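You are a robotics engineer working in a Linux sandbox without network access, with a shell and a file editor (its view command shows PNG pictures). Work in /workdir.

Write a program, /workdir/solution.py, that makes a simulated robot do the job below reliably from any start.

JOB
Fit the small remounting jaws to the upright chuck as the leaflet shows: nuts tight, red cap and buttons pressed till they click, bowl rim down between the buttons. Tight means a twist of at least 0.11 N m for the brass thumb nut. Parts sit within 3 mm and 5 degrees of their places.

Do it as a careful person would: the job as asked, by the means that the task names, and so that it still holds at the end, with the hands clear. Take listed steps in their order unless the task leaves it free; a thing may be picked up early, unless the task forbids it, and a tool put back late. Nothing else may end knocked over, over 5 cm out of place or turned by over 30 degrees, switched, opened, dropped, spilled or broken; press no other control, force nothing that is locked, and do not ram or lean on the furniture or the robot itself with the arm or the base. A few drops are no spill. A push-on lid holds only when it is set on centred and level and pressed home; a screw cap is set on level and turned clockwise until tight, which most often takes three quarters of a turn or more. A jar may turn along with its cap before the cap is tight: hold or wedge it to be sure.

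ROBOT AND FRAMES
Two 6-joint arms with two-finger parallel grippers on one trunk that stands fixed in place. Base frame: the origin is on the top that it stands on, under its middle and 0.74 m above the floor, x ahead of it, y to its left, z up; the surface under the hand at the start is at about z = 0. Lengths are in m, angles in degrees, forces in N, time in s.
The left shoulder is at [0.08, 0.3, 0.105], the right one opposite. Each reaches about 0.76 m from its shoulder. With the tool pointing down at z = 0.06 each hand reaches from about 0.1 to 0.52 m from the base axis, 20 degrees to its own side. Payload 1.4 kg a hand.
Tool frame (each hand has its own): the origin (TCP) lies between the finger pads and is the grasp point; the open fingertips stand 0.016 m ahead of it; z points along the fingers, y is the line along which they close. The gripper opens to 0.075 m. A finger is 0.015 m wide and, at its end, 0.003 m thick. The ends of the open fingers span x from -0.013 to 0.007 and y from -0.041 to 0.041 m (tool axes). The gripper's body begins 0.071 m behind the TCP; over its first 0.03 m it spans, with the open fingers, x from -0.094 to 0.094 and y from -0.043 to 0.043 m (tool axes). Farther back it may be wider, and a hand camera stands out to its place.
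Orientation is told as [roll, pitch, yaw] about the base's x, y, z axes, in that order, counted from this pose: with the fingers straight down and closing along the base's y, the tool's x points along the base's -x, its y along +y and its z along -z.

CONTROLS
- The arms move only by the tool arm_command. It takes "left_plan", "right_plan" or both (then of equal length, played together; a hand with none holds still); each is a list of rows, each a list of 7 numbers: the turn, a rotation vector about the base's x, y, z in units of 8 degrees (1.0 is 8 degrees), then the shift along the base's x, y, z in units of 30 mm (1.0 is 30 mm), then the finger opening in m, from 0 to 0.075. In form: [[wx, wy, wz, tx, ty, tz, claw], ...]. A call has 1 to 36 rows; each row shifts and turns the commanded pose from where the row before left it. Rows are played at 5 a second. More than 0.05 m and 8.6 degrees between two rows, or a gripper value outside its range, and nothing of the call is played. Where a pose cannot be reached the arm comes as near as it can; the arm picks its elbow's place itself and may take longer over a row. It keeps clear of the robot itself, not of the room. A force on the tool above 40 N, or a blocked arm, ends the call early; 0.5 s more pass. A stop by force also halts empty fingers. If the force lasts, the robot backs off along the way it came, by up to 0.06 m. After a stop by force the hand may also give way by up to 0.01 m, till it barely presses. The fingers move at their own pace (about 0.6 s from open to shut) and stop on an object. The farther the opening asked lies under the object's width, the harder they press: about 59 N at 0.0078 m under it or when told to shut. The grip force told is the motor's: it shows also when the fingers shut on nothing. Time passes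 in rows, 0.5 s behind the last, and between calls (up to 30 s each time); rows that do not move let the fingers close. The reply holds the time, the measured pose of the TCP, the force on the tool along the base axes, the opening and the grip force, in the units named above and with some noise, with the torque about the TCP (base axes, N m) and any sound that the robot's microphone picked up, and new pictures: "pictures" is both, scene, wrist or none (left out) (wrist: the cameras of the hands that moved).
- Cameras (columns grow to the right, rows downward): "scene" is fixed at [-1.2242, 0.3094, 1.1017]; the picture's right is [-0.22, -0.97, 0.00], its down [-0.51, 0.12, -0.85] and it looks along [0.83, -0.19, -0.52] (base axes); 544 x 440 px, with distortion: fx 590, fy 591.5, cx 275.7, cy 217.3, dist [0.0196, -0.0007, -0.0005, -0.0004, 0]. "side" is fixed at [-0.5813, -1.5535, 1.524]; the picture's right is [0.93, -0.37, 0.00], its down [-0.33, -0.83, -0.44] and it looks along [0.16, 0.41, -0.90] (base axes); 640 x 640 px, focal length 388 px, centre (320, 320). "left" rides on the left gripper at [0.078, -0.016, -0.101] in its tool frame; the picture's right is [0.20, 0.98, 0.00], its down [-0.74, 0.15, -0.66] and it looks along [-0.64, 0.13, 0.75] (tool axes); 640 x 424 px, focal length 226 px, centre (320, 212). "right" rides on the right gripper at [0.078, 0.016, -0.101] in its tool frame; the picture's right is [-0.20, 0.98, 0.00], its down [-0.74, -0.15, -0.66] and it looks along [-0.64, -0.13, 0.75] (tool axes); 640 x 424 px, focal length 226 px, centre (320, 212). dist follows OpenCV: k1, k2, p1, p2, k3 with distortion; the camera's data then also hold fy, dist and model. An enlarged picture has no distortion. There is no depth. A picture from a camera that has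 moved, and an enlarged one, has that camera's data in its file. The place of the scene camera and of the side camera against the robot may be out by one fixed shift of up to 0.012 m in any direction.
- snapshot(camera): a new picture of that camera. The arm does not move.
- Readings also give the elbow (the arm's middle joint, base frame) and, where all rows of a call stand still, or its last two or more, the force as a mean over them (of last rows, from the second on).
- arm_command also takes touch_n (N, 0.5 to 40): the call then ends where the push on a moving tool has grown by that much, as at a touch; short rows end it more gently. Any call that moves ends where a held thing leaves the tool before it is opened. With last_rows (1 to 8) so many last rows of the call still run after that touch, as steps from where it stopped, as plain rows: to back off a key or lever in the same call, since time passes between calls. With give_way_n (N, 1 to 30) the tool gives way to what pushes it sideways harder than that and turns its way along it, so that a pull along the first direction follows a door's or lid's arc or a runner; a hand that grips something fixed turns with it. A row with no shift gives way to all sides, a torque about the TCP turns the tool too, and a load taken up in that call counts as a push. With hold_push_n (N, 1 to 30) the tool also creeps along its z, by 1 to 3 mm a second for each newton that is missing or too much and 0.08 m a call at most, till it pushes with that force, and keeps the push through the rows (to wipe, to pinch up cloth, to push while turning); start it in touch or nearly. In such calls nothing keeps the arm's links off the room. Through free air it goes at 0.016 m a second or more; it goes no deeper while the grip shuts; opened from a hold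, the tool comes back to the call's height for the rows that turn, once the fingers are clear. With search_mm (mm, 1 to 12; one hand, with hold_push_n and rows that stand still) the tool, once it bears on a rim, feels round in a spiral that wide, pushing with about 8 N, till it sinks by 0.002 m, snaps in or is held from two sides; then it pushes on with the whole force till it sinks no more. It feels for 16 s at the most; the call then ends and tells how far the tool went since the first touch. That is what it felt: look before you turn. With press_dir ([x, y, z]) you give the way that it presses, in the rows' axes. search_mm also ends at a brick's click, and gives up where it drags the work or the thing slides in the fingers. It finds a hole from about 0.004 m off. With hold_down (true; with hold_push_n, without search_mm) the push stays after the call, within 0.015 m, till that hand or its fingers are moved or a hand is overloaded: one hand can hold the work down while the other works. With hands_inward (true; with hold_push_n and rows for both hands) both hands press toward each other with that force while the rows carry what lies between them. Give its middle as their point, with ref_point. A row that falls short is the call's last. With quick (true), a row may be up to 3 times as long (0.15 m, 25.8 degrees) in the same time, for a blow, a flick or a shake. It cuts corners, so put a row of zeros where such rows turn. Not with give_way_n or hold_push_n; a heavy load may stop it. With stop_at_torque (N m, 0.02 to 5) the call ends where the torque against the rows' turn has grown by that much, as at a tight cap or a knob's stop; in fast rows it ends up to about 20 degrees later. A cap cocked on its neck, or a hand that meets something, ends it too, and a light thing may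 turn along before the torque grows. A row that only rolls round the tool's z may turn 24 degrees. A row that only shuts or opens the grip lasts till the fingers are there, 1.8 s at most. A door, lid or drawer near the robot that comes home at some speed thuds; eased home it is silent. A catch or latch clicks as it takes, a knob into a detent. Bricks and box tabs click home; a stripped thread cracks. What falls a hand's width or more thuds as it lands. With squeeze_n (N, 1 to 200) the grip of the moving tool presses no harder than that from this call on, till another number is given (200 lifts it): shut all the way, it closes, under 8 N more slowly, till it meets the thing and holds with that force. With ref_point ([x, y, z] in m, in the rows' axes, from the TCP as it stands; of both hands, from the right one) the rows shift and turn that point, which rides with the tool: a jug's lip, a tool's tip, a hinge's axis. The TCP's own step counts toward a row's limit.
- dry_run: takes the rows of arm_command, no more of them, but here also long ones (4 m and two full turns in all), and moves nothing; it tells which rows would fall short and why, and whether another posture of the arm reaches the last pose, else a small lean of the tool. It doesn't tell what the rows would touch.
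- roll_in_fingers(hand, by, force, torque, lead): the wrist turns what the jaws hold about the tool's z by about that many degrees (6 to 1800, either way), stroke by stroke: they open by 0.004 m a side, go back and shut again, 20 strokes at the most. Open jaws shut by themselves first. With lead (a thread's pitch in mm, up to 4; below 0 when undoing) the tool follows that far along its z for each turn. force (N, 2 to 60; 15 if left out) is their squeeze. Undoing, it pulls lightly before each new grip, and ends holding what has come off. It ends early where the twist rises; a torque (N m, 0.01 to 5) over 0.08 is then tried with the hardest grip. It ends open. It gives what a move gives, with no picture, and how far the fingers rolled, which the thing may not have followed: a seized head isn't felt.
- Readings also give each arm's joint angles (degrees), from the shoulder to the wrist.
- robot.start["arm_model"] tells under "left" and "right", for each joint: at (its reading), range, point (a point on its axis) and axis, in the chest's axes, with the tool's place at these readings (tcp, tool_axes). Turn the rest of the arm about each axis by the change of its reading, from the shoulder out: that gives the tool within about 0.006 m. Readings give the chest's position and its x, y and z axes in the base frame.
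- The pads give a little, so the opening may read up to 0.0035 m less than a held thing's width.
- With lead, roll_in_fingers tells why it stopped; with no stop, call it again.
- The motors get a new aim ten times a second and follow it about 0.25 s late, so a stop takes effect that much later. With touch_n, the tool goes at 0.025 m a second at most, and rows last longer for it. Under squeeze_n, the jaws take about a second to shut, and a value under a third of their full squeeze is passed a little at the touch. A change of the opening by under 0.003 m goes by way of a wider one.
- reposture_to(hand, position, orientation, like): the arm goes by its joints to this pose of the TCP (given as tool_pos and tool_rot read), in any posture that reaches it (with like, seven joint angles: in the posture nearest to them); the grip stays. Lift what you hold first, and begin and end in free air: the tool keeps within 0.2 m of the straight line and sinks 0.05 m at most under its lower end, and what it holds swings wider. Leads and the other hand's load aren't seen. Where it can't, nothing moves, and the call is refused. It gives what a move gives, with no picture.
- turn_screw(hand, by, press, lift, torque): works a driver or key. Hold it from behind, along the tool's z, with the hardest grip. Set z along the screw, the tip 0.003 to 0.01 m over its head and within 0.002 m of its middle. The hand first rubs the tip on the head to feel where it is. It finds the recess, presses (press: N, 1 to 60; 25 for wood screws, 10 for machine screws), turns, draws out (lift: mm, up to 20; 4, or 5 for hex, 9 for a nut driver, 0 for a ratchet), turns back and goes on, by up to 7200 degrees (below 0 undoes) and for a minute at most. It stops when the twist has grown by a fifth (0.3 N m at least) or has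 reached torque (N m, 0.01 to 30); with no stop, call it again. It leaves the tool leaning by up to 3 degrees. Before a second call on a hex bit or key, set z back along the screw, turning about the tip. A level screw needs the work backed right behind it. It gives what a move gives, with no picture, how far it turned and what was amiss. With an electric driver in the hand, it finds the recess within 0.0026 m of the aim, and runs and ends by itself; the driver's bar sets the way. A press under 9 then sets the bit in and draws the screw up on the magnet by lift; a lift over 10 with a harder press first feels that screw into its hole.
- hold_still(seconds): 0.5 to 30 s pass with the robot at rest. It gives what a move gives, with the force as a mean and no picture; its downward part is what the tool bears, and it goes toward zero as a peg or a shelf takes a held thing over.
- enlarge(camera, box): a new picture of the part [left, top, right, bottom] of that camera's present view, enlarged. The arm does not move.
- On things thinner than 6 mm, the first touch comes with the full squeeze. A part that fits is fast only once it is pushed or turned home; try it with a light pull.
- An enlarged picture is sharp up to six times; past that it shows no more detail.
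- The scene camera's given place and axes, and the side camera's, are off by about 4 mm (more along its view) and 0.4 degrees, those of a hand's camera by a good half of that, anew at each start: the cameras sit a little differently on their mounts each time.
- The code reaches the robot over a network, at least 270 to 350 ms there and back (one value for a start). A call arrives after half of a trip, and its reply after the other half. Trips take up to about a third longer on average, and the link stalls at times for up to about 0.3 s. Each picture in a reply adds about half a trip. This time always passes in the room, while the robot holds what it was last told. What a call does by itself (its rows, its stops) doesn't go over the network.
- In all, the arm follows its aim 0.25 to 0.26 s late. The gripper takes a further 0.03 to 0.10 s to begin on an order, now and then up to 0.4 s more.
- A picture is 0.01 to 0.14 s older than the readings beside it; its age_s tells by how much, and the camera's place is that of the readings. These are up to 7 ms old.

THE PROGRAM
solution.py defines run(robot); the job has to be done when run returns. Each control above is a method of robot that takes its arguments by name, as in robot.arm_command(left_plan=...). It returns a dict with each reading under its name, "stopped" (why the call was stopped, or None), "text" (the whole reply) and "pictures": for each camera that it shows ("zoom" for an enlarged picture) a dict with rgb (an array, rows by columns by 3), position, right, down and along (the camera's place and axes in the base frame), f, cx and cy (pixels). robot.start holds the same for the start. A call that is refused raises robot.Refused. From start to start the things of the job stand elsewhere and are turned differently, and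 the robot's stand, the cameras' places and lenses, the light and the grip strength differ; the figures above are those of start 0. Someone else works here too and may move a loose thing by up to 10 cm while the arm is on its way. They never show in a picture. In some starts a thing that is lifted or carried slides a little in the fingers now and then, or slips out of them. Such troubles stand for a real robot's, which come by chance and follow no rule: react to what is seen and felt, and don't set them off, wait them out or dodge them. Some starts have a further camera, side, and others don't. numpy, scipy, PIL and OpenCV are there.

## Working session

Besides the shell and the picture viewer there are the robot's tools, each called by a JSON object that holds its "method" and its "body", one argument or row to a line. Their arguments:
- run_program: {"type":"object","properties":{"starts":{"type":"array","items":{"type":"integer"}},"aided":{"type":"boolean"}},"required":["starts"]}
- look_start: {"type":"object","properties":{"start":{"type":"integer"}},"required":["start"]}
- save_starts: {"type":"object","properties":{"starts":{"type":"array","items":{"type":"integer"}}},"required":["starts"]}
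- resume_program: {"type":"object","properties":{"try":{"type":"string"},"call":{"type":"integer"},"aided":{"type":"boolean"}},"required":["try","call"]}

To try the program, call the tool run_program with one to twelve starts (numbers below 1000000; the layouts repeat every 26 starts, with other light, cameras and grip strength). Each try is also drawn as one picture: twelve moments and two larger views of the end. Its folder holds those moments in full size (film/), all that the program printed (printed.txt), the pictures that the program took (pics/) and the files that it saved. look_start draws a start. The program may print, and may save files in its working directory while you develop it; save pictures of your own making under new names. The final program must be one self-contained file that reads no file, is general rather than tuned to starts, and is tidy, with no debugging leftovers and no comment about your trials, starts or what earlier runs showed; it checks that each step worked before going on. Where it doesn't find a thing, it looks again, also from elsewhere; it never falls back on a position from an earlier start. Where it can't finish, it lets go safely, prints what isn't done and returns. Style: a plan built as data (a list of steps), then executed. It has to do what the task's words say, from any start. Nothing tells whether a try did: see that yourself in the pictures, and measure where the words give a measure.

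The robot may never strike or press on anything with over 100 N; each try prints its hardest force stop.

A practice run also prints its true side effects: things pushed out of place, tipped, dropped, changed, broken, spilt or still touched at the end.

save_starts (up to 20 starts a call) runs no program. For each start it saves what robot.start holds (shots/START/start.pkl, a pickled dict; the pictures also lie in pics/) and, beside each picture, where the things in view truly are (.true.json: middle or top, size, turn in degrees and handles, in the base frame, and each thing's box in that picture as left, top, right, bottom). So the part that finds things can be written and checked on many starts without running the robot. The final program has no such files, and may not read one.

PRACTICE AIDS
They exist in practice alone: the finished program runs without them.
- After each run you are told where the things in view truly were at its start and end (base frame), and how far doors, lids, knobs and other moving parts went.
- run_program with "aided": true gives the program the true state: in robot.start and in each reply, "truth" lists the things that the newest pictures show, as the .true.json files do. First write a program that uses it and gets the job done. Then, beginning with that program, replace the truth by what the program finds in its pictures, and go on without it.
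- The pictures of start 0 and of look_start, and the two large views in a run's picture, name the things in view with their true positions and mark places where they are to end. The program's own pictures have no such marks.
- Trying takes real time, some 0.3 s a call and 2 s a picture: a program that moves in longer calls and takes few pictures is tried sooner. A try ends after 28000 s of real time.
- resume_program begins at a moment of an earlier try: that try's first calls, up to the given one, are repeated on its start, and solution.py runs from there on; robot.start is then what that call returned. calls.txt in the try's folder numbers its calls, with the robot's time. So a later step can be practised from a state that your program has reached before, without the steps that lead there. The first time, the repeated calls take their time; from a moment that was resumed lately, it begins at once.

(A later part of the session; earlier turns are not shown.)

```bash
cd /workdir && cat src/d_hand.py src/f_routes.py
```

```text
# ---------------------------------------------------------------- the hands

class Trouble(Exception):
    """Something did not work out, and is worth another try."""


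class GiveUp(Exception):
    """The job can't be finished."""


ROW_SHIFT, ROW_TURN, MOST_ROWS, WIDE_OPEN = 40 * MM, 8.2 * DEG, 36, 75 * MM
JOINT_LAG = np.array([0.25, 0.6, 0.5, 0.55, 0.45, 0.4]) * DEG
JOINT_PLAY = np.array([0.35, 0.02, 0.02, 0.2, 0.17, 0.15]) * DEG
JOINT_STIFFNESS = np.array([80, 80, 80, 10, 10, 10])
ROCKING = np.outer([1.2, -1.05, 0.9, -0.8, 0.7, -0.6, 0.5, -0.4, 0.3, -0.2, 0.0], [0.5, 1, -1, 1, 0.9, 0.8]) * DEG

# An arm errs by its joints' zeros, their sag, its foot's place and its tool's place,
# and by some more that holds only near one posture.
PASSING_ERROR = np.r_[JOINT_PLAY / 2, sizes(0.3, 1.0)]
ARM_ERROR = np.r_[np.full(6, 1.8 * DEG), np.full(3, 0.5 * DEG), sizes(0.5, 4), sizes(0.3, 1.2), PASSING_ERROR]


class Errors:
    """A Kalman filter for how far each tool lies from its reading and each thing from its known place."""

    def __init__(self):
        self.owners, self.state, self.spread = [], np.zeros(0), np.zeros((0, 0))

    def add(self, owner, doubt):
        self.owners += [owner] * len(doubt)
        self.state = np.r_[self.state, 0 * doubt]
        self.spread = block_diag(self.spread, np.diag(doubt ** 2))

    def entries(self, owner):
        return np.flatnonzero([o is owner for o in self.owners])

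    def remove(self, owner):
        kept = np.flatnonzero([o is not owner for o in self.owners])
        self.owners = [self.owners[i] for i in kept]
        self.state, self.spread = self.state[kept], self.spread[np.ix_(kept, kept)]

    def loosen(self, entries, doubt):
        self.spread[entries, entries] += doubt ** 2

    def fade(self, entries, keep, doubt):
        self.state[entries] *= keep
        self.spread[entries] *= keep[:, None]
        self.spread[:, entries] *= keep
        self.loosen(entries, np.sqrt(1 - keep ** 2) * doubt)

    def learn(self, effect, prior, found):
        gain = self.spread @ effect.T @ np.linalg.inv(prior)
        self.state += gain @ found.change
        self.spread += gain @ (found.spread - prior) @ gain.T
        self.spread = (self.spread + self.spread.T) / 2


class Hand:
    """One arm. Poses are true poses, unless they are called read or aim."""

    def __init__(self, robot, name, errors, sounds, both):
        self.robot, self.name, self.errors, self.sounds, self.both = robot, name, errors, sounds, both
        errors.add(self, ARM_ERROR)
        self.entries = errors.entries(self)
        points = np.array(robot.start["arm_model"][name]["point"])
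        self.foot = np.r_[points[0, :2], points[1, 2]] + robot.start["chest position"]
        self.mount = nominal_camera(name)
        self.claw, self.green = WIDE_OPEN, None
        self.held, self.held_first, self.firm = None, None, True
        self.q = np.zeros(6)
        self.take_in(robot.start)
        self.aim = self.read
        self.lead = np.array([-JOINT_LAG, JOINT_LAG])

    def take_in(self, reply):
        self.read = shift(*reply[self.name + "_tool_pos"])
        self.read[:3, :3] = Rotation.from_euler("xyz", reply[self.name + "_tool_rot"], degrees=True).as_matrix()
        self.read = self.read @ DOWN
        self.opening, self.squeeze = reply[self.name + "_opening"], reply[self.name + "_finger_force"]
        self.force = reply[self.name + "_force"]
        self.sounds += re.findall("snap|click|pop", str(reply.get("heard")))
        before, self.q = self.q, joint_angles(self.foot, self.read)
        turns = abs(self.q - before)
        keep = np.exp(-np.r_[turns / JOINT_PLAY / 2 + 0.1, np.full(6, norm(turns) / (60 * DEG))])
        self.errors.fade(self.entries[-len(keep):], keep, PASSING_ERROR)
        self.pictures = [Picture(p) for camera, p in reply.get("pictures", {}).items() if camera == self.name]
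        return reply

    def effect(self, T):
        """How each of the arm's errors turns and shifts the tool at this pose."""
        J = jacobian(self.foot, joint_angles(self.foot, T))
        sag = J[:, 1:4] * (-J[5, 1:4] / 0.3 - [1, 0.9, 0])
        return np.c_[J, sag, lever(T[:3, 3] - self.foot), np.kron(np.eye(2), T[:3, :3]), J, np.eye(6)]

    @property
    def tool(self):
        return moved(self.read, self.effect(self.read) @ self.errors.state[self.entries])

    @property
    def camera(self):
        return self.tool @ self.mount

    def reading_at(self, pose):
        T = pose
        for _ in range(4):
            T = moved(pose, -self.effect(T) @ self.errors.state[self.entries])
        return T

    def angles_at(self, pose):
        return joint_angles(self.foot, self.reading_at(pose))

    def rough_angles(self, poses):
        """As angles_at, for many poses at once, from the main errors alone."""
        state = self.errors.state[self.entries]
        return joint_angles(self.foot + state[12:15], poses @ inv(twist(state[15:21]))) - state[:6]

    def body(self):
        """The gripper and what it holds."""
        tool = self.tool
        return [thing.within(tool) for thing in gripper(self.opening) + [self.held] * bool(self.held)]

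    def rows(self, aims):
        steps = [gap(A, B) for A, B in zip([self.aim] + aims, aims)]
        return [[float(v) for v in np.r_[step[:3] / (8 * DEG), step[3:] / (30 * MM), self.claw]] for step in steps]

    def rehearse(self, aims, last):
        """Makes sure that the robot would let the tool go through these aims and on to the last."""
        aims = aims[::-(len(aims) // (MOST_ROWS - 1) + 1)][::-1] + [last]
        if "would fall short" in self.robot.dry_run(**{self.name + "_plan": self.rows(aims)})["text"]:
            raise Trouble(f"the {self.name} hand can't get there")

    def play(self, aims, pictures="none", **options):
        """Sends the tool through these aims, or as near to them as its joints allow."""
        path, pace = [self.aim], 3.05 if options.get("quick") else 1.03
        for q in np.clip(joint_angles(self.foot, np.array(aims)), JOINT_LOW, JOINT_HIGH):
            path += self.line(path[-1], tool_pose(self.foot, q), ROW_SHIFT * pace, ROW_TURN * pace)
        rows, self.aim = self.rows(path[1:]), path[-1]
        while rows:
            rows, plan = rows[MOST_ROWS:], {self.name + "_plan": rows[:MOST_ROWS]}
            reply = self.take_in(self.robot.arm_command(**plan, pictures="none" if rows else pictures, **options))
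            if reply["stopped"] or "out of reach" in reply["text"]:
                self.halted(reply)
                reason = reply["stopped"] or "out of reach"
                if self.held or not re.search("left the tool|torque", reason):
                    raise Trouble(f"the {self.name} hand stopped: {reason}")
                break
        return reply

    def halted(self, reply):
        """After a stop, the robot aims both hands at where they are."""
        for hand in self.both:
            if hand is not self:
                hand.take_in(reply)
            hand.aim = hand.read

    @staticmethod
    def line(start, end, step=ROW_SHIFT, angle=ROW_TURN):
        change = gap(start, end)
        count = int(max(1, np.ceil(norm(change[3:]) / step), np.ceil(norm(change[:3]) / angle)))
        return [moved(start, change * (i + 1) / count) for i in range(count)]

    def swing(self, start, end):
        """Aims from one pose to another along which all joints turn evenly."""
        a, b = (joint_angles(self.foot, T) for T in (start, end))
        for count in itertools.count(1):
            aims = [start] + [tool_pose(self.foot, a + (b - a) * i / count) for i in range(1, count)] + [end]
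            steps = np.array([gap(A, B) for A, B in zip(aims, aims[1:])])
            if norm(steps[:, :3], axis=1).max() < ROW_TURN and norm(steps[:, 3:], axis=1).max() < ROW_SHIFT:
                return aims[1:]
            if count > 100:
                raise Trouble(f"the {self.name} hand can't reach that far")

    def settle(self, aims, **options):
        """Ends these aims by rocking every joint less and less, which frees it from its friction."""
        q = joint_angles(self.foot, aims[-1])
        self.play(aims + [tool_pose(self.foot, q + turns) for turns in ROCKING], **options)
        if abs(q - self.q).max() > 3 * DEG:
            if norm(self.force) > 4:
                raise Trouble(f"the {self.name} hand is held back")
            self.aim, q = self.read, self.q
        self.lead = q - self.q + [-JOINT_LAG, JOINT_LAG]

    def drive(self, path, **options):
        """Turns the joints through these angles, leading each by as much as it is known to trail."""
        way = np.sign(path[-1] - self.q) * (abs(path[-1] - self.q) > 0.03 * DEG)
        lead = self.lead.mean(0) + way * (self.lead[1] - self.lead[0]) / 2
        aims = [tool_pose(self.foot, q + lead) for q in path]
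        self.play(aims + aims[-1:], **options)
        return way

    def steer(self, path, **options):
        """As drive, through free air: how far each joint then trails is kept for the next move."""
        way = self.drive(path, **options)
        for j in np.flatnonzero(way):
            self.lead[int(way[j] > 0), j] += 0.7 * np.clip(path[-1][j] - self.q[j], -0.4 * DEG, 0.4 * DEG)

    def straight(self, pose, step=12 * MM):
        """Joint angles along a straight line to the pose. The last step is taken slowly."""
        poses = [self.read] + self.line(self.read, self.reading_at(pose), step)
        return [joint_angles(self.foot, T) for T in poses[1:-1] + self.line(poses[-2], poses[-1], step / 3)]

    def beyond(self, pose, force):
        """The aim at which the tool, if it is held at this pose, pushes straight down with this force."""
        q = self.angles_at(pose)
        return tool_pose(self.foot, q + self.lead.mean(0) - jacobian(self.foot, q)[5] * force / JOINT_STIFFNESS)

    def press(self, pose, force, **options):
        aims = self.line(self.aim, self.beyond(pose, force), 6 * MM)
        return self.play(aims + aims[-1:] * 2, **options)

    def click(self, pose, forces):
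        """Presses harder and harder till something is heard, and tells whether it was."""
        before = len(self.sounds)
        for force in forces:
            self.press(pose, force)
            if len(self.sounds) > before:
                return True
        return False

    def follow(self, poses, force, **options):
        aims = [self.beyond(pose, force) for pose in poses]
        return self.play(aims + aims[-1:], **options)

    def relax(self, **options):
        """Stops pushing."""
        self.play(self.line(self.aim, tool_pose(self.foot, self.q + self.lead.mean(0)), 15 * MM), **options)

    def grip(self, claw, **options):
        """Opens or shuts the fingers, and waits till they have got there or press on something."""
        self.claw = claw
        for _ in range(4):
            before = self.opening
            self.play([self.aim] * 2, **options)
            pressing = claw == 0 and self.squeeze > 25
            if pressing or abs(self.opening - claw) < 2 * MM or abs(self.opening - before) < 0.5 * MM:
                break

    def see(self, points=None):
        """Makes sure of a picture, and adds an enlarged one of these points."""
        if not self.pictures:
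            self.pictures = [Picture(self.robot.snapshot(camera=self.name)["pictures"][self.name])]
        if points is not None:
            picture = self.pictures[0]
            pixels = np.clip(picture.project(self.camera, points), 0, picture.size)
            low, high = pixels.min(0), pixels.max(0)
            half = picture.size * np.clip(((high - low + 24) / picture.size).max(), 1 / 5, 0.6) / 2
            middle = np.clip((low + high) / 2, half, picture.size - half)
            frame = [int(v) for v in np.r_[middle - half, middle + half]]
            self.pictures.append(Picture(self.robot.enlarge(camera=self.name, box=frame)["pictures"]["zoom"]))

    def set_camera(self):
        """Finds where the camera sits on the gripper from how the fingers show."""
        self.see(carry(self.tool, box((-40, 10), (-50, 50), (-30, 15))))
        found = fit(self.pictures, self.mount, gripper(self.claw)[:2], [], shift(*self.mount[:3, 3]),
                    np.diag(sizes(0.05, 2.5) ** 2), (7, 5, 4, 2.5, 1.5, 0.8, 0.6))
        if found.quality > 0.5:
            self.mount = moved(self.mount, -found.change)
        return found.quality > 0.5

    def check_hold(self):
        """Finds how the held part sits in the fingers: as it was taken, or else as it has slid since."""
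        shape = self.held.shape
        if self.opening < HANDLING[shape].width - 5 * MM:
            raise Trouble(f"a {shape.name} has left the fingers")
        self.see()
        part, fingers = Thing(shape, self.held_first), gripper(self.opening)
        pivot, firm = shift(z=8 * MM) @ turn(0, 90 * DEG), sizes([0.3, 0.3, 1.5], [0.7, 0.7, 0.5])
        found = fit(self.pictures, self.mount, [part], fingers, pivot, np.diag(firm ** 2), FINE_REACHES)
        slid = False
        for extent, angle in ((6 * MM, 20), (12 * MM, 52)):
            if found.quality < 0.6 or norm(found.change / firm) > 3 and not slid:
                start = scan(self.pictures[-1], self.mount, [part], fingers, pivot, extent, 1.5 * MM,
                             np.arange(-angle, angle + 1, 4) * DEG)
                loose = sizes([1, 1, angle / 2], [extent / MM, extent / MM, 0.7])
                second = fit(self.pictures, self.mount, [part], fingers, pivot, np.diag(loose ** 2),
                             FINE_REACHES, start)
                if second.quality > found.quality + 0.08:
                    found, slid = second, True
        self.firm = found.quality > 0.35
        if not self.firm:
            raise Trouble(f"a {shape.name} doesn't show in the fingers as it should")
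        self.held.pose = pivot @ twist(found.change) @ inv(pivot) @ part.pose
        self.held_first = self.held.pose if slid else self.held_first
        if slid and abs(found.change[2]) > 8 * DEG:
            raise Trouble(f"a {shape.name} has turned in the fingers")


# ---------------------------------------------------------------- which hand takes what, and how

TIPS = np.array(FINGER_TIP) * MM


def grips(low, tilts=(-15, -5, 5, 12, 20, 27, 34, 41)):
    """Tool poses round a part's axis, leaning by these angles, with the fingertips at this height in mm."""
    on_axis = np.array([-2, 0, 5])
    poses = [turn(1, -tilt * DEG) @ DOWN @ shift(*(-on_axis * MM)) for tilt in tilts]
    return np.array([raised(T, low * MM - carry(T, TIPS)[:, 2].min()) for T in poses])


# width: between the pads; entry: how high over its seat a part first touches;
# lead: the point that has to meet its mate; push: the presses in N to try till it clicks.
Handling = namedtuple("Handling", "width grips spins entry lead push")
ALL_ROUND = np.array([turn(2, a * DEG) for a in range(0, 360, 15)])
ACROSS_QUARTER = np.vstack([turn(2, a * DEG) @ shift(63 * MM) @ turn(2, side * DEG) @ grips(2)
< truncated lines 305-306 >
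...= {
    CAP: Handling(13 * MM, grips(7), ALL_ROUND, 8 * MM, (0, 0, -8 * MM), (9, 14, 20, 27)),
    QUARTER: Handling(59 * MM, ACROSS_QUARTER, np.eye(4)[None], STUD_HEIGHT, (STUD_RADIUS, 0, 0), ()),
    NUT: Handling(21 * MM, grips(5), ALL_ROUND, STUD_HEIGHT - PLY, (0, 0, 0), ()),
    BUTTON: Handling(16.5 * MM, grips(4), ALL_ROUND, 10 * MM, (0, 0, -10 * MM), (9, 14, 20, 27)),
    BOWL: Handling(43 * MM, grips(56), ALL_ROUND, 16 * MM, (0, 0, 0), ()),
}
GRIP_ROOM, RELEASE_ROOM = 16 * MM, 9 * MM
FIRM_OVERHANG = 28.5 * MM  # A part that is gripped farther from its middle droops in the fingers.
FIRST_TURN, STROKE_STEP = ALL_ROUND[:-7:-1], 7.5 * DEG
ALL_LEANS = ALL_ROUND[:, None] @ np.array([turn(1, -tilt * DEG) @ DOWN for tilt in range(-35, 46, 5)])
SHOVE, SHUT = 55 * MM, 4 * MM
NEVER = 200.0

# The robot keeps points inside its fingers, palms and cameras out of these rods (two ends
# and a radius), which lie round its mast and round each arm's foot and upper arm. All in mm.
FINGER_CORE = np.linspace([[-4, -5, 3], [-46, 8, -40]], [[-4, 15, -62], [-75, 19, -78]], 5).reshape(-1, 3)
PALM_CORE, CAMERA_CORE = box((-11, -82), (-30, 0, 30), [-75]), box([0], [0], [-15])
MAST_RODS = [((0, 0, 0), (0, 0, 25), 68), ((5, 0, 30), (-186, 0, 500), 56)]
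FOOT_RODS = [((0, -67, 41), (0, 67, 41), 57), ((0, 0, 0), (0, 0, 110), 72)]
ARM_RODS = [((0, 0, 0), (0, 0, 264), 60)]


def depth_in(rods, points):
    """How deep in mm the deepest of the points lies in the rods."""
    depths = []
    for start, end, radius in rods:
        along, offsets = np.subtract(end, start), points / MM - start
        nearest = np.clip(offsets @ along / (along @ along), 0, 1)[..., None] * along
        depths.append(radius - norm(offsets - nearest, axis=-1).min(-1))
    return np.max(depths, axis=0)


def crowding(hand, q, opening):
    """How deep in mm the hand at these joint angles is in the room that the robot keeps round itself."""
    finger = FINGER_CORE * MM + [0, opening / 2, 0]
    core = np.vstack([finger, finger * [1, -1, 1], PALM_CORE, carry(hand.mount, CAMERA_CORE)])
    points = carry(tool_pose(hand.foot, q), core)
    depths = [depth_in(MAST_RODS, points)]
    for arm in hand.both:
        shoulder = joint_frames(arm.foot, q if arm is hand else PARKED)[1]
        depths += [depth_in(FOOT_RODS, points - arm.foot * [1, 1, 0]),
                   depth_in(ARM_RODS, carry(np.linalg.inv(shoulder), points))]
    return np.max(depths, axis=0)


class Place:
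    """Where a part is to go: a pose on the chuck, or on a part that is fitted to it."""

    def __init__(self, pose, chuck, part=None):
        self.within, self.chuck, self.part = pose, chuck, part

    @property
    def pose(self):
        return self.chuck.pose @ (self.part.pose @ self.within if self.part else self.within)


Route = namedtuple("Route", "hand thing grip place strain")


class Planner:
    """Weighs tool poses by reach, by room for the gripper and by how well the camera sees."""

    def __init__(self, world, relief=None):
        self.world, self.relief, self.unknown = world, relief or world.relief(), world.unknown()
        self.fringe = Grid(self.relief.cell)
        self.fringe.values = ndimage.grey_dilation(self.relief.values, size=9)

    def costs(self, hand, poses, opening, rise, push=0, wary=0.3):
        q = hand.rough_angles(poses)
        room = np.minimum(joint_room(q), joint_room(hand.rough_angles(raised(poses, rise)))) / DEG
        cost, within = np.full(room.shape, NEVER), room > 1
        poses, q, room = poses[within], q[within], room[within]
        outline = hand_points(opening)
        points = carry(poses, outline)
        upper = points[:, outline[:, 2] < -20 * MM]
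        sunk = (self.relief.at(points) - points[..., 2]).max(-1, initial=0) / MM
        grazing = np.minimum((self.fringe.at(upper) - upper[..., 2] + 3 * MM).max(-1, initial=0) / MM, 25)
        elbow = SHOULDER_OUT + UPPER_ARM * np.sin(q[:, 1]) - 0.05
        elbow = hand.foot + ring(elbow, 0, q[:, 0])
        astray = np.maximum(self.unknown.at(points).max(-1, initial=0), self.unknown.at(elbow)) / MM
        crowded = np.maximum(crowding(hand, q, opening) + 20, 0)
        failed = sum(np.exp(-(((q - angles) / (12 * DEG)) ** 2).sum(1))
                     for who, angles in self.world.failures if who is hand)
        tilt = np.arctan2(-poses[:, 2, 0], -poses[:, 2, 2]) / DEG
        overhang = -0.24 * np.sin(q[:, 1:4].sum(1)) - 0.044 * np.cos(q[:, 5])
        short = np.maximum(q[:, 3] + push * overhang / JOINT_STIFFNESS[3] - JOINT_HIGH[3], 0) / DEG
        stretched = np.maximum(-30 - q[:, 2] / DEG, 0)
        cost[within] = (np.maximum(7 - room, 0) + 25 * sunk + grazing + wary * astray + ((tilt - 8) / 14) ** 2 + short
                        + 15 * failed + (q[:, 5] / (80 * DEG)) ** 2 + (crowded / 4) ** 2 + (stretched / 10) ** 2)
        return np.minimum(cost, NEVER)

    def taking(self, hand, thing):
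        """The cost of each spin and grip for taking the thing."""
        how = HANDLING[thing.shape]
        poses = thing.pose @ how.spins[:, None] @ how.grips
        return self.costs(hand, poses, min(how.width + GRIP_ROOM, WIDE_OPEN), 12 * MM)

    def putting(self, hand, shape, place, grips):
        """The cost of each spin and of each of these grips for putting a part in its place."""
        how = HANDLING[shape]
        costs = self.costs(hand, place.pose @ how.spins[:, None] @ grips, how.width + RELEASE_ROOM, how.entry + 7 * MM,
                           12 * bool(how.push))
        return np.max([np.roll(costs, k, axis=0) for k in range(len(FIRST_TURN) * (shape is NUT) + 1)], axis=0)

    def putting_held(self, hand, place):
        return self.putting(hand, hand.held.shape, place, inv(hand.held.pose)[None])

    def table(self, shape, things, places):
        """The cost for each thing, place, hand and grip. With None for a place, that of the taking alone."""
        hands, grips = self.world.hands, HANDLING[shape].grips
        overhang = apart(grips[:, :3, 3], shape.middle)
        takes = np.array([[self.taking(hand, thing).min(0) for hand in hands] for thing in things])
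        puts = np.array([[self.putting(hand, shape, place, grips).min(0) + NEVER * (overhang > FIRM_OVERHANG) if place
                          else 0 * overhang for hand in hands] for place in places])
        return np.minimum(takes[:, None] + puts + (overhang / (22 * MM)) ** 4, NEVER)

    def route_of(self, thing, place, costs):
        index, grip = np.unravel_index(costs.argmin(), costs.shape)
        hand, how = self.world.hands[index], HANDLING[thing.shape]
        takes = self.taking(hand, thing)[:, grip]
        return Route(hand, thing, how.spins[takes.argmin()] @ how.grips[grip], place, takes.min())

    def outlook(self, thing, seat, things, seats):
        """What the other parts would cost once this one is in this seat."""
        things, seats = [t for t in things if t is not thing], [s for s in seats if s is not seat]
        if not things or not seats:
            return 0.0
        later = Planner(self.world, self.world.relief(but=thing, plus=[Thing(thing.shape, seat.pose)]))
        best = later.table(thing.shape, things, seats).min((2, 3))
        return best[linear_sum_assignment(best)].sum()

    def route(self, shape, seats, detour):
        """The move to a seat that leaves the other parts easiest. Its strain is the cost of the taking.

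        A part that has fallen over comes first. It gets no place yet, nor does a part
        that is easier by the cost of a detour to just take than to take to a seat.
        """
        things = self.world.all_of(shape)
        for thing in things:
            if shape in SMALL and lean(thing.pose) > 20 * DEG:
                return self.righting(thing, seats)
        costs, takes = np.split(self.table(shape, things, seats + [None]), [len(seats)], axis=1)
        best = costs.min((2, 3))
        if best.min() >= min(takes.min() + detour, NEVER):
            i = takes.min((1, 2, 3)).argmin()
            return self.route_of(things[i], None, takes[i, 0])
        pairs = np.ndindex(best.shape) if shape is QUARTER else zip(*linear_sum_assignment(best))
        totals = {(i, j): best[i, j] + self.outlook(things[i], seats[j], things, seats)
                  + 30 * apart(things[i].centre, self.world.chuck.centre) for i, j in pairs if best[i, j] < NEVER}
        i, j = min(totals, key=totals.get)
        return self.route_of(things[i], seats[j], costs[i, j])

    def righting(self, thing, seats):
        """How to take a small part that has fallen over: so that it can go to a seat, or else from its upper side."""
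        shape, axis, hands = thing.shape, thing.pose[:3, 2], self.world.hands
        middle = level(*carry(thing.pose, (0, 0, 12 * MM)), np.arctan2(axis[1], axis[0]))
        poses = (middle @ ALL_LEANS @ shift(z=-9 * MM)).reshape(-1, 4, 4)
        poses = poses[abs(poses[:, :3, 1] @ axis) < 0.15]
        floor = max(carry(thing.pose, shape.points)[:, 2].min(), 0) + 2 * MM
        poses[:, 2, 3] += np.maximum(floor - carry(poses, TIPS)[..., 2].min(-1), 0)
        grips, askew = inv(thing.pose) @ poses, np.arccos(np.clip(-poses[:, :3, 2] @ axis, -1, 1)) / DEG
        takes = np.array([self.costs(hand, poses, HANDLING[shape].width + GRIP_ROOM, 12 * MM) for hand in hands])
        puts = [np.min([self.putting(hand, shape, seat, grips).min(0) for seat in seats], axis=0) for hand in hands]
        totals = takes + np.minimum(puts, 20 + askew) + NEVER * (takes == NEVER)
        index, best = np.unravel_index(totals.argmin(), totals.shape)
        return Route(hands[index], thing, grips[best], None, takes[index, best])

    def shove(self, thing):
        """A hand and the first and last pose of its shut fingers, to push a thing over the table to a roomier place."""
        shape, hands = thing.shape, self.world.hands
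        without, own = Planner(self.world, self.world.relief(but=thing)), Grid(2 * MM).pile([thing])
        tools = ALL_LEANS @ shift(z=-TIPS[:, 2].max())
        tools[..., 2, 3] -= carry(tools, TIPS)[..., 2].min(-1) - 3.5 * MM
        steps, options = np.arange(80) * MM, [(NEVER / 2, None)]
        for way in ALL_ROUND[:, :3, 0]:
            there = Thing(shape, level(*(thing.pose[:3, 3] + way * SHOVE)[:2], 0, heading(thing.pose)))
            if without.relief.at(carry(there.pose, shape.points)).max() > 0:
                continue
            later = np.sort([without.taking(hand, there) for hand in hands], axis=None)[:12].mean()
            behind = steps[own.at(thing.centre - way * steps[:, None]) > 0].max() + 16 * MM
            first = shift(*(thing.centre - way * behind)[:2]) @ tools
            last = shift(*way * (SHOVE + 12 * MM)) @ first
            for hand in hands:
                costs = np.maximum(self.costs(hand, first, SHUT, 12 * MM), without.costs(hand, last, SHUT, 12 * MM))
                best = np.unravel_index(costs.argmin(), costs.shape)
                options.append((costs[best] + later, (hand, first[best], last[best])))
        return min(options, key=lambda option: option[0])[1]

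    def poke(self, point):
        """A hand and a pose in which the lowest edge of its shut fingertips touches the point from above."""
        poses, hands = ALL_LEANS.reshape(-1, 4, 4), self.world.hands
        edges = carry(poses, TIPS[:2] * [1, 0, 1])
        poses = np.array([shift(*point - ends[ends[:, 2].argmin()]) @ pose for pose, ends in zip(poses, edges)])
        costs = np.array([self.costs(hand, raised(poses, 2 * MM), 0, 15 * MM, 12) for hand in hands])
        index, best = np.unravel_index(costs.argmin(), costs.shape)
        return hands[index], poses[best]

    def seat_for(self, hand, seats, detour):
        """The best seat for what the hand holds, unless the hold isn't firm or a detour costs less."""
        costs = [self.putting_held(hand, seat).min() for seat in seats]
        return seats[np.argmin(costs)] if hand.firm and min(costs) < detour else None

    def stopover(self, hand):
        """The tool's pose for setting down on bare table what it holds, as near to upright as may be."""
        shape, hands, points = hand.held.shape, self.world.hands, self.unknown.points()
        bare = (self.relief.at(points) == 0) & (self.unknown.values == 0) & (points[..., 0] > 0.08)
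        bare &= np.all([apart(points, arm.foot) > 0.1 for arm in hands], axis=0)
        room = ndimage.distance_transform_edt(bare) * self.unknown.cell
        spots = points[::4, ::4][room[::4, ::4] > np.ptp(shape.points[:, 1]) / 2 + 25 * MM]
        spots = spots[np.argsort(np.max([apart(spots, arm.foot) for arm in hands], axis=0))[:30]]
        if len(spots):
            poses = np.array([shift(*spot) for spot in spots])[:, None, None] @ ALL_LEANS @ shift(*-hand.held.centre)
            load = np.vstack([TIPS, carry(hand.held.pose, shape.points)])
            poses[..., 2, 3] -= carry(poses[0], load)[..., 2].min(-1) - 0.1 * MM
            costs = self.costs(hand, poses, HANDLING[shape].width + RELEASE_ROOM, 30 * MM)
            leans = np.arccos(np.clip((poses @ hand.held.pose)[..., 2, 2], -1, 1)) / DEG
            taking_anew = np.minimum(costs[..., :1] + costs[..., -1:], 60) / 2 * (leans > 45)
            best = np.unravel_index((costs + leans + taking_anew).argmin(), costs.shape)
            if costs[best] < NEVER / 2:
                return poses[best]
        raise Trouble(f"there is no room to set a {shape.name} down")

    def stroke(self, pose):
        """The hand, the grip and the run of spins that turn a nut at this pose farthest clockwise."""
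        spins = np.array([turn(2, -a) for a in np.arange(0, 4 * np.pi, STROKE_STEP)])
        how, options = HANDLING[NUT], []
        for hand in self.world.hands:
            costs = self.costs(hand, pose @ spins[:, None] @ how.grips, how.width + GRIP_ROOM, 4 * MM)
            for grip, column in zip(how.grips, costs.T):
                runs, count = ndimage.label(column < 20)
                for run in (runs == i + 1 for i in range(count)):
                    options.append((1 / (1 + column[run].mean() / 6) * run.sum(), hand, spins[run] @ grip))
        if not options:
            raise Trouble("no hand can turn a nut")
        return max(options, key=lambda option: option[0])[1:]

    def view(self, point, side):
        """A hand and a pose from which its camera sees the point, from the given side if it can."""
        looks = np.array([turn(1, -tilt * DEG) @ DOWN @ shift(-5 * MM, 0, -0.15) for tilt in (0, 15, 30, 45)])
        poses = shift(*point) @ ALL_ROUND[:, None] @ looks
        costs = np.array([self.costs(hand, poses, WIDE_OPEN, 0, wary=2)
                          + 4 * abs(hand.rough_angles(poses)[..., 5] - side) for hand in self.world.hands])
        index, spin, look = np.unravel_index(costs.argmin(), costs.shape)
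        return (self.world.hands[index], poses[spin, look]) if costs.min() < 20 else (None, None)
```

```bash
cd /workdir && cat src/g_skills.py src/h_plan.py
```

```text
# ---------------------------------------------------------------- what the hands do

SURVEY = {"left": [[-25, 12, -17, -16, 0, 9], [3, -9, -5, -15, -5, 91], [-14, -14, 5, -11, -4, 110],
                   [-46, -14, 6, -12, -3, 42]],
          "right": [[-6, -7, -3, -9, 3, -61], [37, -22, 3, -11, 7, -87], [43, -17, 16, -8, 0, 8],
                    [-13, -19, 17, -8, 1, -23]]}
SPOTS = box((150, 330, 500), np.arange(-700, 701, 200), [0])
PECKS = np.array([[0, 0], [0, 0], [1, 0], [-1, 0], [0, 1], [0, -1], [2, 0], [-2, 0]]) * 0.9 * MM
THREAD_START, PITCH = 6 * MM, 1 * MM
NUT_SQUEEZE, NUT_OPEN, SNUG, TIGHT = 50, 40 * MM, 0.12, 0.22
PATIENCE = 25
DETOUR_COSTS = (40, 40, 50, 70, 100, 140, 190)


class Fitter:
    def __init__(self, robot):
        self.world = World(robot)
        self.refusal = robot.Refused
        self.goal = None

    # -- getting about

    def lifted(self, hand, pose, floor):
        """The pose raised till hand and load are above the floor, leaning outward as far as the arm then needs."""
        points = hand_points(hand.claw)
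        if hand.held:
            points = np.vstack([points, carry(hand.held.pose, hand.held.shape.points)])
        outward = np.cross(unit((pose[:3, 3] - hand.foot) * [1, 1, 0]), [0, 0, 1])
        options = [moved(pose, np.r_[outward * pitch * DEG, 0, 0, 0]) for pitch in range(0, 48, 3)]
        options = np.array([raised(T, max(floor - carry(T, points)[:, 2].min(), 0)) for T in options])
        return options[np.minimum(joint_room(hand.rough_angles(options)), DEG).argmax()]

    def aloft(self, hand, pose, floor):
        """As lifted, and farther out if the hand would else meet the robot itself."""
        outward = unit((pose[:3, 3] - hand.foot) * [1, 1, 0])
        options = np.array([self.lifted(hand, shift(*outward * out * MM) @ pose, floor) for out in (0, 15, 30, 45)])
        return options[np.maximum(crowding(hand, hand.rough_angles(options), hand.claw), -5).argmin()]

    def way(self, hand, pose):
        """Aims that lead up, over everything on the table and down to the pose."""
        floor = max(self.world.relief().values.max(), CHUCK_TOP + STUD_HEIGHT) + 22 * MM
        floor += 40 * MM * (not hand.firm)
        start, end = (self.aloft(hand, T, floor) for T in (hand.tool, pose))
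        middle = tool_pose(hand.foot, hand.rough_angles(np.array([start, end])).mean(0))
        middle[:3, 3] = (start[:3, 3] + end[:3, 3]) / 2
        farthest_back = min(*hand.rough_angles(np.array([start, end]))[:, 1], -12 * DEG)
        while apart(middle[:3, 3], hand.foot) < 0.2 or hand.rough_angles(middle)[1] < farthest_back:
            middle[:2, 3] += 10 * MM * unit(middle[:2, 3] - hand.foot[:2])
        start, middle, end, pose = map(hand.reading_at, (start, self.lifted(hand, middle, floor), end, pose))
        return (hand.line(hand.aim, start, 25 * MM) + [start] + hand.swing(start, middle) + hand.swing(middle, end)
                + [end] + hand.line(end, pose, 25 * MM))

    def park(self, hand):
        if abs(hand.q - PARKED).max() > 10 * DEG:
            hand.play(self.way(hand, tool_pose(hand.foot, PARKED)))

    def clear_for(self, hand):
        for other in self.world.hands:
            if other is not hand:
                self.park(other)

    def visit(self, hand, pose):
        """Goes to the pose and takes stock from there."""
        self.goal, hand.claw = (hand, hand.angles_at(pose)), WIDE_OPEN
        self.clear_for(hand)
        aims = self.way(hand, pose)
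        hand.play(aims + aims[-1:] * 2, pictures="wrist")
        self.world.take_stock(hand)

    def hover(self, hand, pose, height):
        """Comes to rest over the pose, if the way down to it is open too, and takes a picture."""
        self.goal = hand, hand.angles_at(pose)
        self.clear_for(hand)
        aims = self.way(hand, self.lifted(hand, raised(pose, height), 0))
        inward = unit((hand.foot - pose[:3, 3]) * [1, 1, 0]) * 4 * MM
        hand.rehearse(aims, hand.reading_at(shift(*inward) @ pose))
        hand.settle(aims, pictures="wrist")

    def rise(self, hand, height, **options):
        hand.steer(hand.straight(self.lifted(hand, raised(hand.tool, height), 0)), **options)

    def approach(self, hand, pose):
        """Brings the open fingers from near by to the pose."""
        for allowance in (1, 1, 1.2, 1.5, 2, 2.5):
            if norm(gap(hand.tool, pose) / sizes(3, [2.5, 2.5, 1.2])) < allowance:
                return
            hand.steer(hand.straight(pose))
        raise Trouble(f"the {hand.name} hand doesn't get to its place")

    # -- finding things

    def survey(self):
        for hand in self.world.hands:
            hand.set_camera()
            self.world.take_stock(hand)
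        for hand, pose in self.lookouts():
            self.attempt(self.visit, hand, pose)
        for shape in STOCK:
            self.search(shape)

    def lookouts(self):
        return [(hand, tool_pose(hand.foot, np.array(angles) * DEG))
                for hand in self.world.hands for angles in SURVEY[hand.name]]

    def search(self, shape):
        """Looks round till no part of this shape is missing: where one was last known, then all over."""
        world = self.world
        if shape in SMALL:
            self.search(BOARD)
        spots = [world.last_seen[shape]] if shape in world.last_seen else []
        spots += [board.centre for board in world.all_of(BOARD) if shape in SMALL]
        near = (Planner(world).view(spot, side * DEG) for spot in spots for side in (0, 80, -80))
        middle = np.mean(spots or [thing.centre for thing in world.things] or [SPOTS.mean(0)], axis=0)
        far = (Planner(world).view(spot, 0) for spot in sorted(SPOTS, key=lambda spot: apart(spot, middle)))
        views = itertools.chain(near, far, self.lookouts())
        while world.missing(shape) > 0:
            hand, pose = next(views, (None, NEVER))
            if pose is NEVER:
                raise GiveUp(f"a {shape.name} is nowhere to be seen")
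            if hand and not hand.held:
                self.attempt(self.visit, hand, pose)

    def sight(self, hand, thing, stray):
        """Fits a loose thing and what stands round it. What is not where it was is forgotten."""
        world = self.world
        hand.see(carry(thing.pose, thing.shape.points))
        boards = [board for board in world.all_of(BOARD) if world.on(board, thing)]
        lost = [board for board in boards if not world.look(hand, board, stray / 2)]
        if not world.look(hand, thing, stray):
            for gone in {thing, *lost, *(t for board in lost for t in world.things if world.on(board, t))}:
                world.remove(gone)
            world.take_stock(hand)
            raise Trouble(f"a {thing.shape.name} is not where it was")
        near = [t for t in world.things if t.shape in SMALL and t is not thing and world.in_view(hand, t)]
        for other in sorted(near, key=lambda t: apart(t.centre, thing.centre))[:4 * bool(boards)]:
            world.look(hand, other, 0.1 * MM, least=0.65)

    # -- taking and putting

    def pick(self, hand, thing, grip):
        world, how = self.world, HANDLING[thing.shape]
        planned = thing.pose
        hand.claw = min(how.width + GRIP_ROOM, WIDE_OPEN)
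        self.hover(hand, thing.pose @ grip, 30 * MM)
        self.sight(hand, thing, 2 * MM)
        if norm(gap(planned @ grip, thing.pose @ grip) / sizes(8, 20)) > 1:
            raise Trouble(f"a {thing.shape.name} has been moved")
        self.approach(hand, thing.pose @ grip)
        hand.grip(0, squeeze_n=200, pictures="wrist")
        if abs(hand.opening - how.width) > 4 * MM:
            raise Trouble(f"the fingers missed a {thing.shape.name}")
        hand.see(carry(thing.pose, thing.shape.points))
        seen = world.look(hand, thing, 1 * MM, fewest=10)
        hand.held_first = inv(hand.tool) @ thing.pose
        if not seen:
            hand.held_first = shift(y=-carry(hand.held_first, grip[:3, 3])[1]) @ hand.held_first
        hand.held = Thing(thing.shape, hand.held_first)
        hand.firm = apart(grip[:3, 3], thing.shape.middle) <= FIRM_OVERHANG
        world.remove(thing)
        self.rise(hand, 18 * MM)

    def shove(self, thing):
        """Pushes a part that is hard to take along the table, if there is a way. It is then to be found anew."""
        on_table = carry(thing.pose, thing.shape.points)[:, 2].min() < 8 * MM and thing.centre[2] < BOARD_TOP
        plan = on_table and Planner(self.world).shove(thing)
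        if not plan:
            return False
        hand, first, last = plan
        planned, hand.claw = thing.centre, SHUT
        self.hover(hand, first, 40 * MM)
        self.sight(hand, thing, 2 * MM)
        if apart(thing.centre, planned) > 12 * MM:
            raise Trouble(f"a {thing.shape.name} has been moved")
        self.approach(hand, shift(*(thing.centre - planned)[:2]) @ first)
        self.world.remove(thing)
        self.world.last_seen[thing.shape] = last[:3, 3] * [1, 1, 0]
        hand.drive(hand.straight(last))
        self.rise(hand, 40 * MM)
        return True

    def take_aim(self, hand, place):
        """Fits the held part and what it is to go on, in one picture."""
        world, shape = self.world, hand.held.shape
        near = shape.middle + box((-22, 22), (-22, 22), (-10, 10))
        hand.see(np.vstack([carry(hand.tool @ hand.held.pose, shape.points), carry(shift(*place.pose[:3, 3]), near)]))
        hand.check_hold()
        if not world.look(hand, world.chuck, least=0.4):
            raise Trouble("the chuck doesn't show as it should")
        if place.part:
            world.measure(hand, place.part, sizes([0.1, 0.1, 0.2], [0.2, 0.2, 0.1]))

    def line_up(self, hand, place, spin, offset):
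        """Turns the wrist till the shoulder alone would bring the part onto its mate. Gives the shoulder's turn."""
        how = HANDLING[hand.held.shape]
        for tries_left in range(4, -1, -1):
            self.take_aim(hand, place)
            seat, part = place.pose @ spin, hand.tool @ hand.held.pose
            lead, mouth = carry(part, how.lead), carry(raised(seat, how.entry), how.lead)
            J = lever(lead - hand.tool[:3, 3]) @ jacobian(hand.foot, hand.q)
            shoulder = (mouth[2] - lead[2]) / J[5, 1]
            aside = carry(turn(2, hand.q[0]), [*offset, 0])
            miss = np.r_[gap(seat, part)[2], (lead + J[3:, 1] * shoulder - mouth - aside)[:2]]
            if norm(miss[1:]) > 20 * MM:
                raise Trouble(f"a {hand.held.shape.name} doesn't get over its place")
            used = slice(0 if len(how.spins) == 1 else 1, 3)
            if not tries_left or norm((miss / [0.7 * DEG, 0.45 * MM, 0.45 * MM])[used]) < 1:
                return np.eye(6)[1] * (shoulder - 3 * MM / J[5, 1])
            turns = np.linalg.solve(J[2:5][used, 3:6 - used.start], miss[used])
            hand.steer([hand.q - np.r_[0, 0, 0, turns, 0][:6]], pictures="wrist")

    def put(self, hand, place):
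        """Brings the held part into its place, makes sure that it is in, and lets go."""
        shape, how = hand.held.shape, HANDLING[hand.held.shape]
        spin = how.spins[Planner(self.world).putting_held(hand, place).argmin()]
        rest = THREAD_START * (shape is NUT)

        def over(height, turned=np.eye(4)):
            return raised(place.pose @ spin @ turned, height) @ inv(hand.held.pose)

        def height():
            return carry(inv(place.pose @ spin) @ hand.tool @ hand.held.pose, how.lead)[2] - how.lead[2] - rest

        def pull(pose):
            hand.press(pose, -5)
            if height() > 3 * MM:
                raise Trouble(f"a {shape.name} doesn't hold in its place")

        self.hover(hand, over(0), how.entry + 18 * MM)
        self.take_aim(hand, place)
        hand.sounds.clear()
        for offset in PECKS:
            hand.steer(hand.straight(over(how.entry + 5 * MM)), pictures="wrist")
            dip = self.line_up(hand, place, spin, offset)
            hand.drive([hand.q + dip * share for share in (0.4, 0.7, 1)])
            hand.press(over(rest), 3)
            if 3.5 * MM < height() < how.entry - 2 * MM:
                hand.press(over(rest), 7)
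            if height() < 3.5 * MM:
                break
            hand.relax()
        else:
            raise Trouble(f"a {shape.name} doesn't go into its place")
        if how.push and not hand.sounds and not hand.click(over(0), how.push):
            pull(over(0))
        if rest:
            if height() < -3 * MM:
                self.set_down(hand)
                raise Trouble("a nut doesn't meet its thread")
            hand.follow([over(rest, turned) for turned in FIRST_TURN], 3)
            pull(over(rest, FIRST_TURN[-1]))
        self.let_go(hand)

    def set_down(self, hand):
        """Sets the held part down on bare table, where it can be found and taken anew."""
        pose = Planner(self.world).stopover(hand)
        self.world.last_seen[hand.held.shape] = pose[:3, 3]
        self.hover(hand, pose, 55 * MM)
        self.world.take_bearings(hand)
        hand.press(pose, 3)
        self.let_go(hand)
        self.world.take_stock(hand)

    def let_go(self, hand):
        hand.relax()
        width = HANDLING[hand.held.shape].width
        hand.held, hand.firm = None, True
        hand.grip(min(width + RELEASE_ROOM, WIDE_OPEN))
        self.rise(hand, 30 * MM, pictures="wrist")

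    def confirm(self, hand, part):
        """Tells whether the part shows where it was fitted."""
        world, seat = self.world, part.pose
        hand.see(carry(world.chuck.pose @ seat, part.shape.points))
        world.look(hand, world.chuck, least=0.4)
        if not world.measure(hand, part, sizes(3, 1)):
            return False
        return norm(part.centre - carry(seat, part.shape.middle)) < 3 * MM and lean(part.pose) < 7 * DEG

    def press_home(self, part):
        """Presses with the shut fingertips on a part that has popped out of its catch, so that it clicks in again."""
        world = self.world

        def top():
            return carry(world.chuck.pose @ part.pose, (0, 0, part.shape.points[:, 2].max()))

        planned = top()
        hand, pose = Planner(world).poke(planned)
        hand.claw = 0
        self.hover(hand, pose, 20 * MM)
        if not self.confirm(hand, part):
            raise Trouble(f"a {part.shape.name} doesn't show in its place")
        pose = shift(*top() - planned) @ pose
        self.approach(hand, raised(pose, 4 * MM))
        hand.click(pose, HANDLING[part.shape].push)
        hand.relax()
        self.rise(hand, 30 * MM)
        if world.sounds[-1] == "pop":
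            raise Trouble(f"a {part.shape.name} doesn't click home")

    def tighten(self, nut):
        """Spins the nut down stroke by stroke, then turns it slowly till it holds against the full twist."""
        world = self.world
        seat = Place(level(*nut.pose[:2, 3], PLY), world.chuck)
        hand, stroke = Planner(world).stroke(seat.pose)
        hand.claw, snug = NUT_OPEN, False
        self.hover(hand, seat.pose @ stroke[0], 25 * MM)
        hand.see(carry(seat.pose, NUT.points))
        if not world.look(hand, world.chuck, least=0.35):
            raise Trouble("the chuck doesn't show as it should")
        for _ in range(int(1.5 * THREAD_START / PITCH * 2 * np.pi / STROKE_STEP / len(stroke)) + 4):
            poses = raised(seat.pose @ stroke, nut.pose[2, 3] - PLY)
            self.approach(hand, poses[0])
            hand.grip(0, squeeze_n=NUT_SQUEEZE)
            if abs(hand.opening - HANDLING[NUT].width) > 3 * MM:
                raise Trouble("the fingers missed a nut")
            if snug:
                reply = hand.follow(poses[1:6], 1, stop_at_torque=TIGHT)
            else:
                reply = hand.follow(poses[:0:-3][::-1], 1, stop_at_torque=SNUG, quick=True)
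            resisted = "torque" in (reply["stopped"] or "")
            reached = np.argmin([norm(gap(pose, hand.tool)[:3]) for pose in poses])
            nut.pose = shift(*nut.pose[:2, 3], max(nut.pose[2, 3] - PITCH * reached * STROKE_STEP / (2 * np.pi), PLY))
            if reply["stopped"]:
                hand.relax()
            hand.grip(NUT_OPEN)
            if snug and resisted:
                break
            snug = resisted
            hand.follow(poses[:max(reached, 1):3][::-1], 0, quick=True)
        else:
            raise Trouble("a nut doesn't get tight")
        self.rise(hand, 30 * MM, pictures="wrist")
        nut.pose = seat.within
        for quarter in world.on_chuck(QUARTER):
            if apart(quarter.centre, nut.centre) < 25 * MM:
                quarter.pose = turn(2, heading(quarter.pose))
        if not self.confirm(hand, nut):
            raise Trouble("a nut isn't down on its quarter")

    # -- the steps of the job

    def attempt(self, action, *arguments):
        """Tells whether the action ran without trouble."""
        try:
            action(*arguments)
        except (Trouble, self.refusal) as trouble:
            print("Trouble:", trouble)
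            self.recover()
            return False
        return True

    def persist(self, action, *arguments):
        if not any(self.attempt(action, *arguments) for _ in range(PATIENCE)):
            raise GiveUp("the trouble doesn't go away")

    def recover(self):
        """Marks the posture that failed, and brings what is known of the fingers up to date."""
        self.world.failures += [self.goal] * bool(self.goal)
        self.goal = None
        for hand in self.world.hands:
            with contextlib.suppress(Trouble):
                hand.relax()
                if hand.held:
                    hand.see(carry(hand.tool @ hand.held.pose, hand.held.shape.points))
                    hand.check_hold()
            if hand.held and hand.opening < HANDLING[hand.held.shape].width - 5 * MM:
                self.world.last_seen[hand.held.shape] = hand.tool[:3, 3] * [1, 1, 0]
                hand.held, hand.firm = None, True
            if not hand.held and hand.claw == 0:
                with contextlib.suppress(Trouble):
                    hand.grip(min(hand.opening + GRIP_ROOM, WIDE_OPEN))

    def find_all(self):
        self.persist(self.survey)

    def fetch(self, shape, seats):
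        """Gets a part into a hand, held so that it can go to one of the seats. Gives the hand and the seat."""
        world = self.world
        for detour in DETOUR_COSTS:
            hand, place = next((hand for hand in world.hands if hand.held), None), None
            if not hand:
                self.search(shape)
                hand, thing, grip, place, strain = Planner(world).route(shape, seats, detour)
                if strain > detour and self.shove(thing):
                    continue
                if strain == NEVER:
                    world.remove(thing)
                    raise Trouble(f"no hand can take a {shape.name}")
                self.pick(hand, thing, grip)
            place = place or Planner(world).seat_for(hand, seats, detour)
            if place:
                return hand, place
            self.set_down(hand)
        raise GiveUp(f"a {shape.name} can't be brought to its place")

    def fill_seat(self, shape, seats):
        """Fits one part, and strikes its seat off the list."""
        world = self.world
        hand, place = self.fetch(shape, seats)
        self.put(hand, place)
        part = Thing(shape, raised(inv(world.chuck.pose) @ place.pose, THREAD_START * (shape is NUT)))
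        world.fitted.append(part)
        if not self.confirm(hand, part) and shape not in SMALL:
            world.fitted.remove(part)
            world.add(part.within(world.chuck.pose), sizes(2, 3))
            raise Trouble(f"a {shape.name} doesn't sit in its place")
        seats.remove(place)
        if HANDLING[shape].push and "pop" in world.sounds:
            self.persist(self.press_home, part)

    def fit_parts(self, shape, seats):
        seats = seats(self.world)
        while seats:
            self.persist(self.fill_seat, shape, seats)

    def tighten_nuts(self):
        for nut in self.world.on_chuck(NUT):
            self.persist(self.tighten, nut)

    def stand_clear(self):
        """Puts down what a hand still holds, and takes both hands away."""
        for hand in self.world.hands:
            if hand.held:
                self.set_down(hand)
            self.park(hand)


# ---------------------------------------------------------------- the job

def on_chuck(poses):
    return lambda world: [Place(pose, world.chuck) for pose in poses]


def on_quarters(poses):
    return lambda world: [Place(pose, world.chuck, quarter) for quarter in world.on_chuck(QUARTER) for pose in poses]


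JAWS = [turn(2, a * DEG) for a in (0, 90, 180, 270)]
STUDS = [jaw @ shift(STUD_RADIUS, 0, PLY) for jaw in JAWS]
OUTERMOST_HOLES = [turn(2, side * BUTTON_ANGLE) @ shift(BUTTON_RADIUS, 0, PLY) for side in (1, -1)]

Step = namedtuple("Step", "words action arguments")
PLAN = [
    Step("find the chuck and all the parts", Fitter.find_all, ()),
    Step("press the red cap into the bore", Fitter.fit_parts, (CAP, on_chuck([shift(z=-BORE_DEPTH)]))),
    Step("set the four quarters on their studs and pins", Fitter.fit_parts, (QUARTER, on_chuck(JAWS))),
    Step("start the four thumb nuts on the studs", Fitter.fit_parts, (NUT, on_chuck(STUDS))),
    Step("screw the nuts tight", Fitter.tighten_nuts, ()),
    Step("press the eight buttons into the outermost holes", Fitter.fit_parts, (BUTTON, on_quarters(OUTERMOST_HOLES))),
    Step("set the bowl rim down between the buttons", Fitter.fit_parts, (BOWL, on_chuck([shift(z=PLY)]))),
]


def run(robot):
    fitter = Fitter(robot)
    for index, step in enumerate(PLAN):
        try:
            step.action(fitter, *step.arguments)
        except GiveUp as reason:
            print(f"Gave up: {reason}. Not done:", "; ".join(left.words for left in PLAN[index:]))
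            break
    else:
        print("All steps are done.")
    try:
        fitter.persist(fitter.stand_clear)
    except GiveUp as reason:
        print(f"The hands aren't clear: {reason}")
```

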